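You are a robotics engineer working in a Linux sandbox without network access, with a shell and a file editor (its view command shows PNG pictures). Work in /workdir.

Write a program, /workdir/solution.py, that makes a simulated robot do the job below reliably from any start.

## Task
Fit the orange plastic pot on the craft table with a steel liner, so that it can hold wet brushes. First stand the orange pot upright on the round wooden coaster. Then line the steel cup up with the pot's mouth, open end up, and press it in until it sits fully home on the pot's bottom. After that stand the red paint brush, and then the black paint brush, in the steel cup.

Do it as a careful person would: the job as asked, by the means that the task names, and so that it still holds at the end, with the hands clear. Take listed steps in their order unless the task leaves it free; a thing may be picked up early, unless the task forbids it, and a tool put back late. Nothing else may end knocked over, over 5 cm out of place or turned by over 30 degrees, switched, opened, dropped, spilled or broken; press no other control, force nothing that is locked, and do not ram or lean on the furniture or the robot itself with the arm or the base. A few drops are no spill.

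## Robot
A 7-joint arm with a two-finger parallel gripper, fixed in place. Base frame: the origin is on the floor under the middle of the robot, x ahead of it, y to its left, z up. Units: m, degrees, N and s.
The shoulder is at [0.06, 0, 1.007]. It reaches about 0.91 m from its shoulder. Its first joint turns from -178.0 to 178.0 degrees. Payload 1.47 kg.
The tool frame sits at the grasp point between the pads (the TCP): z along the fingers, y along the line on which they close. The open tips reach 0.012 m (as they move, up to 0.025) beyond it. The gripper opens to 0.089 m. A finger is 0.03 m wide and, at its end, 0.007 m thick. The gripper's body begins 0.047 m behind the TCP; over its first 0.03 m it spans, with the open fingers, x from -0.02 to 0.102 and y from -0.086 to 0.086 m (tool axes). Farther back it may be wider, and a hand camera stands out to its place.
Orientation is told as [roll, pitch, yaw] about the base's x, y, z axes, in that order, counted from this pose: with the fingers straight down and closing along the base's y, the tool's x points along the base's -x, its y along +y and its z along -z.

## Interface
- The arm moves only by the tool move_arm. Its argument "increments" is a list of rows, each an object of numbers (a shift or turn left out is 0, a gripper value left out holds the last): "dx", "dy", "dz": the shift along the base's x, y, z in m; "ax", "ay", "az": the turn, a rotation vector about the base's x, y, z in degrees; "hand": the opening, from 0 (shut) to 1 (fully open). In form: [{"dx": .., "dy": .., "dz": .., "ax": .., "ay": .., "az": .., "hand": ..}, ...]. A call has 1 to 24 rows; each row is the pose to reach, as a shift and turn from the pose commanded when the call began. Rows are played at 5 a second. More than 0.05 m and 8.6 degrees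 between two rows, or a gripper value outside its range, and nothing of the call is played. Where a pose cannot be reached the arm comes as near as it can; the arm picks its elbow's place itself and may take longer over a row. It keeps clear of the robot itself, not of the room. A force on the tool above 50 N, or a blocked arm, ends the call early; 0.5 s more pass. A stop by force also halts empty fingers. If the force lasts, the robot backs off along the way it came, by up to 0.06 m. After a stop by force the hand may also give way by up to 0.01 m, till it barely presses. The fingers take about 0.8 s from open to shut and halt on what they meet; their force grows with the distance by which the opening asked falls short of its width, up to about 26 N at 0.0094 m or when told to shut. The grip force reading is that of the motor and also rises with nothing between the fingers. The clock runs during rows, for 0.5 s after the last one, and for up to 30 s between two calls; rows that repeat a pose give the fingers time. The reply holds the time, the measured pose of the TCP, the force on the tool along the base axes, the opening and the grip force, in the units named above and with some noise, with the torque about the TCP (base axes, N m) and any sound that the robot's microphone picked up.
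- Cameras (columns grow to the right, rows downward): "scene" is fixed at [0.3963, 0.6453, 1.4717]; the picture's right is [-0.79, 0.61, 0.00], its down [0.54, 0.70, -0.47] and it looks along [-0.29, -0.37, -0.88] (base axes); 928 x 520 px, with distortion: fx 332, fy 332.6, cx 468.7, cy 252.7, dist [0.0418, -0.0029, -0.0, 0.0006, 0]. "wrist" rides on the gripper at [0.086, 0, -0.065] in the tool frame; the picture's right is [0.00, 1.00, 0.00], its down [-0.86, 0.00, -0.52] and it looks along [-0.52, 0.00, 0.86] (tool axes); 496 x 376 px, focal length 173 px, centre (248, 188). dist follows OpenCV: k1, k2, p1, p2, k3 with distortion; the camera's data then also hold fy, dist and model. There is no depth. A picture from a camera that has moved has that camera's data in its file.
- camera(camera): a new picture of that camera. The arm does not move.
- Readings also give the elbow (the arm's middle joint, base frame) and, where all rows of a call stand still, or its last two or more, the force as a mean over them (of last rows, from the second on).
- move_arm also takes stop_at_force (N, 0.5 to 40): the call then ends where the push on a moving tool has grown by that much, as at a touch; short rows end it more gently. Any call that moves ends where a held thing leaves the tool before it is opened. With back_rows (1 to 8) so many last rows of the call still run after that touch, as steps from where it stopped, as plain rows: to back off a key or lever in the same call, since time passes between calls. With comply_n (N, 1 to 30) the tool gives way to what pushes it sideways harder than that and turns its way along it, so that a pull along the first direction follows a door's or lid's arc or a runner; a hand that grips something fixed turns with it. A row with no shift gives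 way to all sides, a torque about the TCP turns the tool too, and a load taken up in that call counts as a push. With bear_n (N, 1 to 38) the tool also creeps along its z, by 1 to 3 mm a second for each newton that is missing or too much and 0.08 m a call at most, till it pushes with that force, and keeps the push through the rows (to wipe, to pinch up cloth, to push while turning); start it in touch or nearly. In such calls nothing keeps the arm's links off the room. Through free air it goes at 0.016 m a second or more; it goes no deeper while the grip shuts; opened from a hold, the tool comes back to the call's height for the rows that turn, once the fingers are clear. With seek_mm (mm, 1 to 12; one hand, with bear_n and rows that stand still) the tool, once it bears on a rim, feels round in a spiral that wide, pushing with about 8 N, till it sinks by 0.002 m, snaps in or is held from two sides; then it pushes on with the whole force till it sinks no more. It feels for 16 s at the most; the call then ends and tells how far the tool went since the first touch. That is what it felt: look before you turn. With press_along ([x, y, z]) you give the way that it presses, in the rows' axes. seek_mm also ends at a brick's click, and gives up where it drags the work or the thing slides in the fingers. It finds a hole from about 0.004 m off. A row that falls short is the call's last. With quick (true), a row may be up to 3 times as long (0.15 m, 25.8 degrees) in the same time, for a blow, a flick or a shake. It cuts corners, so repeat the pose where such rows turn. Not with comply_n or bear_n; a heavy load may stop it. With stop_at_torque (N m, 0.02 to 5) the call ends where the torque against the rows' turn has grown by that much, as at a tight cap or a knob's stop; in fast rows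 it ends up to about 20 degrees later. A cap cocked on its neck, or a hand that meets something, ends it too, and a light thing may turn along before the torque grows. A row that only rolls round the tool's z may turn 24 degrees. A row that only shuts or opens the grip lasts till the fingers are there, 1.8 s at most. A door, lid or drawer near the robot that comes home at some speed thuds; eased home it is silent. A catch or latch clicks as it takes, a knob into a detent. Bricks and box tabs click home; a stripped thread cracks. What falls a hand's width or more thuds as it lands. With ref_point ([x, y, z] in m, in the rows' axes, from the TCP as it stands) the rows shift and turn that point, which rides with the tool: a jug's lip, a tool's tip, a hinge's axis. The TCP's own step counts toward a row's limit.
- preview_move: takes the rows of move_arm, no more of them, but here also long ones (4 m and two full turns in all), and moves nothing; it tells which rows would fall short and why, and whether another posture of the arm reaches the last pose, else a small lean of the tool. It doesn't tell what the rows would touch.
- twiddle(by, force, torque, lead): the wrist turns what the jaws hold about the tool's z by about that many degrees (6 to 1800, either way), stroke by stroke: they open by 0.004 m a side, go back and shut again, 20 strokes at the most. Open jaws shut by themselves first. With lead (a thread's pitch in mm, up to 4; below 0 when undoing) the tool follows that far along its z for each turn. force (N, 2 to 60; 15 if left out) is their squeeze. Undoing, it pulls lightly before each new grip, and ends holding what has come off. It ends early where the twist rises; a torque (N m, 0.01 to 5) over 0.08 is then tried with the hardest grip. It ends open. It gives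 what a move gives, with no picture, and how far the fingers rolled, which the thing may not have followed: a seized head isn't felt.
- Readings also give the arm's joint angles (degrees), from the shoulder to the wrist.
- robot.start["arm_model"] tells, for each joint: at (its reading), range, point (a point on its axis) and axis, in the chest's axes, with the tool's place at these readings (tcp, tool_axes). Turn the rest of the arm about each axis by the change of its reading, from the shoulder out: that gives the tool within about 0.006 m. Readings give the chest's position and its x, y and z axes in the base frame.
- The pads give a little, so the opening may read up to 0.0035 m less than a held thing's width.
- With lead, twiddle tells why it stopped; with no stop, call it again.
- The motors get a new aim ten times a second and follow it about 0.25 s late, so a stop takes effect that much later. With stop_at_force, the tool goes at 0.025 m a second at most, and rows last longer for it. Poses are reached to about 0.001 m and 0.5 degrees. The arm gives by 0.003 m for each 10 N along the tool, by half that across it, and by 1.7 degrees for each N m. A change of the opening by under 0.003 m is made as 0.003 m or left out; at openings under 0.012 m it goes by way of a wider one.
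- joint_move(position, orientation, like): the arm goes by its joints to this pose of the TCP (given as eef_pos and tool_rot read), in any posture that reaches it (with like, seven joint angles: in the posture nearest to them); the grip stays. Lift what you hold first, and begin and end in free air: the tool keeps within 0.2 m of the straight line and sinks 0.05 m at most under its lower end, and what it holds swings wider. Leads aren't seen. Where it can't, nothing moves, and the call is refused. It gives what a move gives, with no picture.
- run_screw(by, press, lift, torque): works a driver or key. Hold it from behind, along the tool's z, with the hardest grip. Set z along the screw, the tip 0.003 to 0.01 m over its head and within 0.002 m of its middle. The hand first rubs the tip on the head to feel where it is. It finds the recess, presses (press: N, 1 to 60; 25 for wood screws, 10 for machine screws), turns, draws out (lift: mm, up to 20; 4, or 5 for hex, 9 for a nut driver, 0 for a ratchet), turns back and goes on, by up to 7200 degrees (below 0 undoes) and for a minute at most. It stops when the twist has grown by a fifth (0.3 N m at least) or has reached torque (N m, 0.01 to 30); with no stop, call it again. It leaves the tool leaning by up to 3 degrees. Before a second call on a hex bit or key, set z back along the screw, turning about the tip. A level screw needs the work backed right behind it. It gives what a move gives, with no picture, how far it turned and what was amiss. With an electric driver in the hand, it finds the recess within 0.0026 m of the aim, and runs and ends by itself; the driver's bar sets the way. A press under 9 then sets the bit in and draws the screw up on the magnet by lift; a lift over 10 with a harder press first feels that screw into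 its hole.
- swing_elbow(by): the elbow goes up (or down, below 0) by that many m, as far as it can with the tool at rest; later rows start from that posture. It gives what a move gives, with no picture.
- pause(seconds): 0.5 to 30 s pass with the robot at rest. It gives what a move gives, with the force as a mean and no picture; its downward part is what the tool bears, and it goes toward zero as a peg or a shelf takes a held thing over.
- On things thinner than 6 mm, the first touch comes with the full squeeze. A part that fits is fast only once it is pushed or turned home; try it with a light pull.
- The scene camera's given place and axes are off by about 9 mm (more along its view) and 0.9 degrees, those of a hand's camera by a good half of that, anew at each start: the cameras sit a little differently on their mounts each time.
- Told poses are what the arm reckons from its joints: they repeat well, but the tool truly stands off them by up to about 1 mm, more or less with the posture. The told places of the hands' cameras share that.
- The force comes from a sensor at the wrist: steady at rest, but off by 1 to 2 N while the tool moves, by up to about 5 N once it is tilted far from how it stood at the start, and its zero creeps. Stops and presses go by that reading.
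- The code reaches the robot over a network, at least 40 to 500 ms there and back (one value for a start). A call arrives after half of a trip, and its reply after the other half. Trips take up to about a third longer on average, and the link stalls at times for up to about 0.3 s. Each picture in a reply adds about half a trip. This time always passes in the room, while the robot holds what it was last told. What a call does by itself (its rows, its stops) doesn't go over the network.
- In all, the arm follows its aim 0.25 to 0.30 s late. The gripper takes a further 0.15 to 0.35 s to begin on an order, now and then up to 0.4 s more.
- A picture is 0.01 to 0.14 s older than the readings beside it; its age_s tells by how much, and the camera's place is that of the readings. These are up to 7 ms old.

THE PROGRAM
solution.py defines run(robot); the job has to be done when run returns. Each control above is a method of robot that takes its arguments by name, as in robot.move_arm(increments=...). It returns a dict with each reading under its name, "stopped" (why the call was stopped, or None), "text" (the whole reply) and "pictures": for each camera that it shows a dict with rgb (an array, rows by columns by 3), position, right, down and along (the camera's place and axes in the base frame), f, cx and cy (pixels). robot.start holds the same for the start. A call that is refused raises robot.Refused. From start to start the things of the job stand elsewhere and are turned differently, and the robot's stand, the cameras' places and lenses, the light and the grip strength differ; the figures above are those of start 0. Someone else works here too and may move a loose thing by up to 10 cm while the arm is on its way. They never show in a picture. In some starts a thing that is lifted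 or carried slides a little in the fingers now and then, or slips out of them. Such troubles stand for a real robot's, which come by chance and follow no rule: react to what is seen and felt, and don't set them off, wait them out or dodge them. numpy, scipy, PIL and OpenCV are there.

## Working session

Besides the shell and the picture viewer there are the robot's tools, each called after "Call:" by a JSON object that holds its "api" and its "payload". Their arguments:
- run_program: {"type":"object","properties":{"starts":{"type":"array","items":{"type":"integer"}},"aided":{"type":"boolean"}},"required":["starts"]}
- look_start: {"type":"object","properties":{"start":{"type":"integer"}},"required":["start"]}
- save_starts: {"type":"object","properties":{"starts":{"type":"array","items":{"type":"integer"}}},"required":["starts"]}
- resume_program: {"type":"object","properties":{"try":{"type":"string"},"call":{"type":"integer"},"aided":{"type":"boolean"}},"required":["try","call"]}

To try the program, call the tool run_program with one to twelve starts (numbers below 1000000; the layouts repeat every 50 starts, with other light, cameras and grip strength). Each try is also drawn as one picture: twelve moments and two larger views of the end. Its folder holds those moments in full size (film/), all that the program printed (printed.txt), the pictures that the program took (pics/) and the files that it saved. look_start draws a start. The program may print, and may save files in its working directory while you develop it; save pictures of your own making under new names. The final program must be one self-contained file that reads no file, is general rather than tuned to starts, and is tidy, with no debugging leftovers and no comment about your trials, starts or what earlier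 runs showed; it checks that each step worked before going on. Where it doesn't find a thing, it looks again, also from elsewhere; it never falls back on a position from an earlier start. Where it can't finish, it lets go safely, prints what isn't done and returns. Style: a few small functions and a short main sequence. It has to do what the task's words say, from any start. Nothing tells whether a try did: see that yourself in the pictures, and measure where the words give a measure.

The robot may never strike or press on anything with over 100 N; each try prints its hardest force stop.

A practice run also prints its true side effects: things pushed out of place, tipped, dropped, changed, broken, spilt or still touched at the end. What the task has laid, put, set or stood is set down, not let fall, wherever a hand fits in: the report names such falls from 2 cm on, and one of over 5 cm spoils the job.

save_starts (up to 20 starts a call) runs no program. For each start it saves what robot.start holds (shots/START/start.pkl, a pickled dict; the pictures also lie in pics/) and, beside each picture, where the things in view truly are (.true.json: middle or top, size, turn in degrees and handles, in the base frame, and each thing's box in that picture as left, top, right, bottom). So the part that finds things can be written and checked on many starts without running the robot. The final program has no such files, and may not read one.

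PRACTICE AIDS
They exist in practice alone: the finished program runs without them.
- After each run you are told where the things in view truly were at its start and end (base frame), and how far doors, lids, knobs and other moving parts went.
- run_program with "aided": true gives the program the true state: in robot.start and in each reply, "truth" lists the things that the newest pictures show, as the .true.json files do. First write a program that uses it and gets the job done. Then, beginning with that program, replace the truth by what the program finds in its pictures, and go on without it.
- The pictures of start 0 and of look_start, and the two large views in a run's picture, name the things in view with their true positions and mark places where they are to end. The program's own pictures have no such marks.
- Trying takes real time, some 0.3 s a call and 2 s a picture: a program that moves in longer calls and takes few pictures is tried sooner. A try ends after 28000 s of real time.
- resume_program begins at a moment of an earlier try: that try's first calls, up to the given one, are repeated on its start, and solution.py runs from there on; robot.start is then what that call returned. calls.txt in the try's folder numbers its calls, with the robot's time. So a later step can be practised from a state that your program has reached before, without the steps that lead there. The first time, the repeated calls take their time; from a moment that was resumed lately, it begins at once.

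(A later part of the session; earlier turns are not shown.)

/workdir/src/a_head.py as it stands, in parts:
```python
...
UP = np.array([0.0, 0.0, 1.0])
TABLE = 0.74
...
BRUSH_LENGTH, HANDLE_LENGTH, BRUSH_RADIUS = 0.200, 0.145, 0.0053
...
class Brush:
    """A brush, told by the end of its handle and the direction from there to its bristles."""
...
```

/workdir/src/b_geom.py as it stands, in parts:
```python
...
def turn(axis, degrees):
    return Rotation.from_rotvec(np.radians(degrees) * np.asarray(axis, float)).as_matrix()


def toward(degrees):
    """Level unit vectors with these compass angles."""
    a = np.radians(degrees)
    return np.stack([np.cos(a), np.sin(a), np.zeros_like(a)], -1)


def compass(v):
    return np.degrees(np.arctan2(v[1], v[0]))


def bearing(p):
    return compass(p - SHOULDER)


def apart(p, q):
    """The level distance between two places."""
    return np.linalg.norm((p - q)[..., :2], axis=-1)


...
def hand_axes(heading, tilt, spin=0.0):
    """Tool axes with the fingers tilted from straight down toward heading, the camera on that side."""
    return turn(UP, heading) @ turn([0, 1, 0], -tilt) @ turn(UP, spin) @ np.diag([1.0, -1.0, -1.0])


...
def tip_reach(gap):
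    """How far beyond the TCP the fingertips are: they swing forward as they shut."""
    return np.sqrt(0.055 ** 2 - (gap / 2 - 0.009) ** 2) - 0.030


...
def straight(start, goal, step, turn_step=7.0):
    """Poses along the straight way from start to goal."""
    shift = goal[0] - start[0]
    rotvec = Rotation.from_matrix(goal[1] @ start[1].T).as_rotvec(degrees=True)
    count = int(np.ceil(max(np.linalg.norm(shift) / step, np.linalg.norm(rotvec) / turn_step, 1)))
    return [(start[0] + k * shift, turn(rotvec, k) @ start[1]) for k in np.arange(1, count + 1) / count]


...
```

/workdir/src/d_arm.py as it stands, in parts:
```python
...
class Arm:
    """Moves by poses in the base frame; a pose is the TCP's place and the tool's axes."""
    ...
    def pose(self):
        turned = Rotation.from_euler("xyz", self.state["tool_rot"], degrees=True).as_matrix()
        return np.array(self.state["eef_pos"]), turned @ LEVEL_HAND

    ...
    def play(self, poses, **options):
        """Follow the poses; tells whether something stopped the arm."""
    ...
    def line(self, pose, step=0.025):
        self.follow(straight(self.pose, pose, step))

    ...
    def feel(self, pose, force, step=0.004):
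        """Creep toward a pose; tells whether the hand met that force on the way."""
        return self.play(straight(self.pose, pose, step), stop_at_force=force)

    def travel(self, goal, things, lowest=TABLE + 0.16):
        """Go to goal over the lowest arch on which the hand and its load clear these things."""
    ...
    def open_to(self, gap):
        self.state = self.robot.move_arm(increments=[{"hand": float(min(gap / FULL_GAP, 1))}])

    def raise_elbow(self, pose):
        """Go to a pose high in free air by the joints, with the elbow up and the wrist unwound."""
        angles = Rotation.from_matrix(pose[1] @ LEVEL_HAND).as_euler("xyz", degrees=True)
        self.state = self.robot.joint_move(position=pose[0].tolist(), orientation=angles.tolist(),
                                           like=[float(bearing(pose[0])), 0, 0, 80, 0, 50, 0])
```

```bash
cd /workdir && cat > dev/e5.py <<'E'
def tb(robot,near):
    r=robot.camera(camera='wrist'); B=[t for t in r['truth'] if t['name']=='paint brush']
    t=min(B,key=lambda t:apart(np.array(t['centre']),near)); ax=toward(t['yaw'])
    return Brush('red',np.array(t['centre'])-0.1*ax,ax),t
def low(p,R,g):
    tip=tip_reach(g); return min((p+R@[x,s*(g/2+w),tip-b])[2] for x in(-.0155,.0155) for s in(-1,1) for w,b in((0.007,0),(0.012,0.008)))-TABLE
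def run(robot):
    a=Arm(robot); T=robot.start['truth']; c=np.array(T[3]['centre'])
    a.raise_elbow((c+[0,0,.25],hand_axes(bearing(c),0)))
    for tilt,roll in [(0,0),(0,15),(0,26),(0,32),(25,26),(0,38)]:
        b,t=tb(robot,c); c=b.at(.1)
        h=compass(b.axis)
        if toward(h)@toward(bearing(c))<0: h+=180
        R=hand_axes(h,tilt)
        sg=np.sign(np.cross(toward(h),toward(bearing(c)))[2]) or 1
        R=turn(toward(h),sg*roll)@R
        G=np.array([*b.at(.1)[:2],TABLE+BRUSH_RADIUS])
        def at(g,clear=.0005):
            x=-0.011 if tilt else 0
            p=G-R@[x,0,tip_reach(0.01)]
            return p+R[:,2]*(-(low(p,R,g)-clear)/R[2,2]),R
        g0=0.028
        a.open_to(g0); a.travel((at(g0)[0]-.04*R[:,2],R),[],lowest=0); a.line(at(g0,.004),.01)
        out=[]
        for g in (g0,0.019,0.013):
            a.open_to(g); s=a.feel(at(g,-.004),3,.002); out.append('%s %.1f %.1f'%(s,1e3*low(*a.pose,a.gap),a.state['force'][2]))
        a.play(straight(a.pose,(a.pose[0]+.0012*R[:,2],R),.01)); F0=a.state['force']
        a.open_to(0); g1=a.gap; F=a.state['force']
        a.play(straight(a.pose,(a.pose[0]+0.03*UP,R),.01)); b2,t2=tb(robot,c)
        print(tilt,roll,out,'gap',g1,a.gap,F0,F,'|',t['centre'],'->',t2['centre'],t2['yaw'],t2['tilt'],bool(a.state['stopped']))
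        a.play(straight(a.pose,(a.pose[0]-0.028*UP,R),.01)); a.open_to(0.02); a.play(straight(a.pose,(a.pose[0]+0.08*UP,R),.02))
    for tilt,spin,g in [(35,0,0.04),(35,0,0.0),(35,90,0.0)]:
        b,t=tb(robot,c); c=b.at(.1)
        h=compass(b.axis)+90
        if toward(h)@toward(bearing(c))>0 and spin==0 and g==0: h+=0
        if toward(h)@toward(bearing(c))<0: h+=180
        R=hand_axes(h,tilt,spin); p=c+0.03*toward(h)-R[:,2]*tip_reach(g); p=p-UP*(low(p,R,g)-.001)
        a.open_to(g); a.travel((p+.04*UP,R),[],lowest=0); a.line((p,R),.01)
        s=a.feel((p-.055*toward(h),R),15,.004); b2,t2=tb(robot,c)
        print('rake',tilt,spin,g,s,a.state['force'],np.round(a.pose[0]-p,3),t['centre'],t['yaw'],'->',t2['centre'],t2['yaw'])
        a.play(straight(a.pose,(a.pose[0]+0.08*UP+.01*toward(h),R),.02))
E
cat src/a_head.py src/b_geom.py src/c_vision.py src/d_arm.py dev/e5.py > solution.py
```

```text
(no output)
```

Call:
{"api": "run_program", "payload": {"starts": [23], "aided": true}}

```text
start 23: the program ran to its end; ended at 174 s after 124 calls; force stops 0; side effects: none; picture: runs/010_start23/film.png
truly, at the start (base frame, m): pencil cup middle [0.371, 0.696, 0.788], turned -159.0 degrees; wooden coaster middle [0.549, 0.588, 0.746], turned -26.0 degrees; steel cup middle [0.448, 0.384, 0.778], turned 2.0 degrees; paint brush middle [0.621, 0.297, 0.745], turned 16.0 degrees; paint brush middle [0.209, 0.609, 0.745], turned 138.0 degrees
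truly, at the end (base frame, m): pencil cup middle [0.371, 0.696, 0.788], turned -159.0 degrees; wooden coaster middle [0.549, 0.588, 0.746], turned -26.0 degrees; steel cup middle [0.448, 0.384, 0.778], turned 2.0 degrees; paint brush middle [0.658, 0.166, 0.745], turned 16.0 degrees; paint brush middle [0.209, 0.609, 0.745], turned 138.0 degrees; blunt pencil middle [0.902, 0.301, 0.744], turned 131.0 degrees; blunt pencil middle [0.917, 0.316, 0.744], turned 134.0 degrees; blunt pencil middle [0.933, 0.332, 0.744], turned 137.0 degrees; blunt pencil middle [0.948, 0.347, 0.744], turned 140.0 degrees; ink pad middle [0.88, 0.463, 0.747], turned 135.0 degrees; good stamp middle [0.986, 0.414, 0.773], turned 135.0 degrees; wooden door plaque middle [0.767, 0.576, 0.746], turned 137.0 degrees
0 0 ['True 0.3 0.5', 'True 0.3 0.4', 'True 0.3 0.3'] gap 0.0125 0.0125 [-0.4, -0.2, 2.3] [-0.6, -0.4, 3.1] | [0.621, 0.297, 0.745] -> [0.621, 0.297, 0.775] 16.0 0 False
0 15 ['True -0.4 0.7', 'True -0.4 0.6', 'True -0.2 0.6'] gap 0.0115 0.0113 [-0.2, 0.3, 2.2] [0.1, 0.1, 2.5] | [0.621, 0.297, 0.745] -> [0.62, 0.297, 0.775] 16.0 7 False
0 26 ['True -0.5 0.4', 'True -0.5 0.3', 'True -0.6 0.2'] gap 0.0108 0.0108 [0.4, -0.9, 2.1] [-0.8, 0.2, 1.8] | [0.621, 0.296, 0.745] -> [0.621, 0.296, 0.775] 16.0 1 False
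0 32 ['True -0.7 0.4', 'True -0.8 0.1', 'True -0.5 0.4'] gap 0.0108 0.0108 [0.2, -0.2, 2.5] [-0.6, 0.1, 2.2] | [0.621, 0.296, 0.745] -> [0.62, 0.296, 0.775] 16.0 1 False
25 26 ['True -0.7 0.4', 'True -0.4 0.5', 'True -0.8 0.6'] gap 0.0108 0.0108 [-0.5, 0.1, 2.3] [-0.2, 0.6, 2.5] | [0.62, 0.299, 0.745] -> [0.619, 0.299, 0.775] 16.0 1 False
0 38 ['True -0.5 0.5', 'True -0.8 0.1', 'True -0.6 0.4'] gap 0.0 0.0 [0.2, -0.6, 2.1] [-0.6, -0.1, 5.4] | [0.62, 0.299, 0.745] -> [0.62, 0.301, 0.745] 16.0 0 False
rake 35 0 0.04 False [-0.2, 0.7, -0.3] [ 0.015 -0.053  0.001] [0.619, 0.302, 0.745] 16.0 -> [0.632, 0.257, 0.745] 16.0
rake 35 0 0.0 False [-0.5, 0.4, -0.2] [ 0.015 -0.053  0.   ] [0.632, 0.257, 0.745] 16.0 -> [0.645, 0.212, 0.745] 16.0
rake 35 90 0.0 False [-0.4, 0.4, -0.1] [ 0.014 -0.053 -0.   ] [0.645, 0.212, 0.745] 16.0 -> [0.658, 0.166, 0.745] 16.0
```

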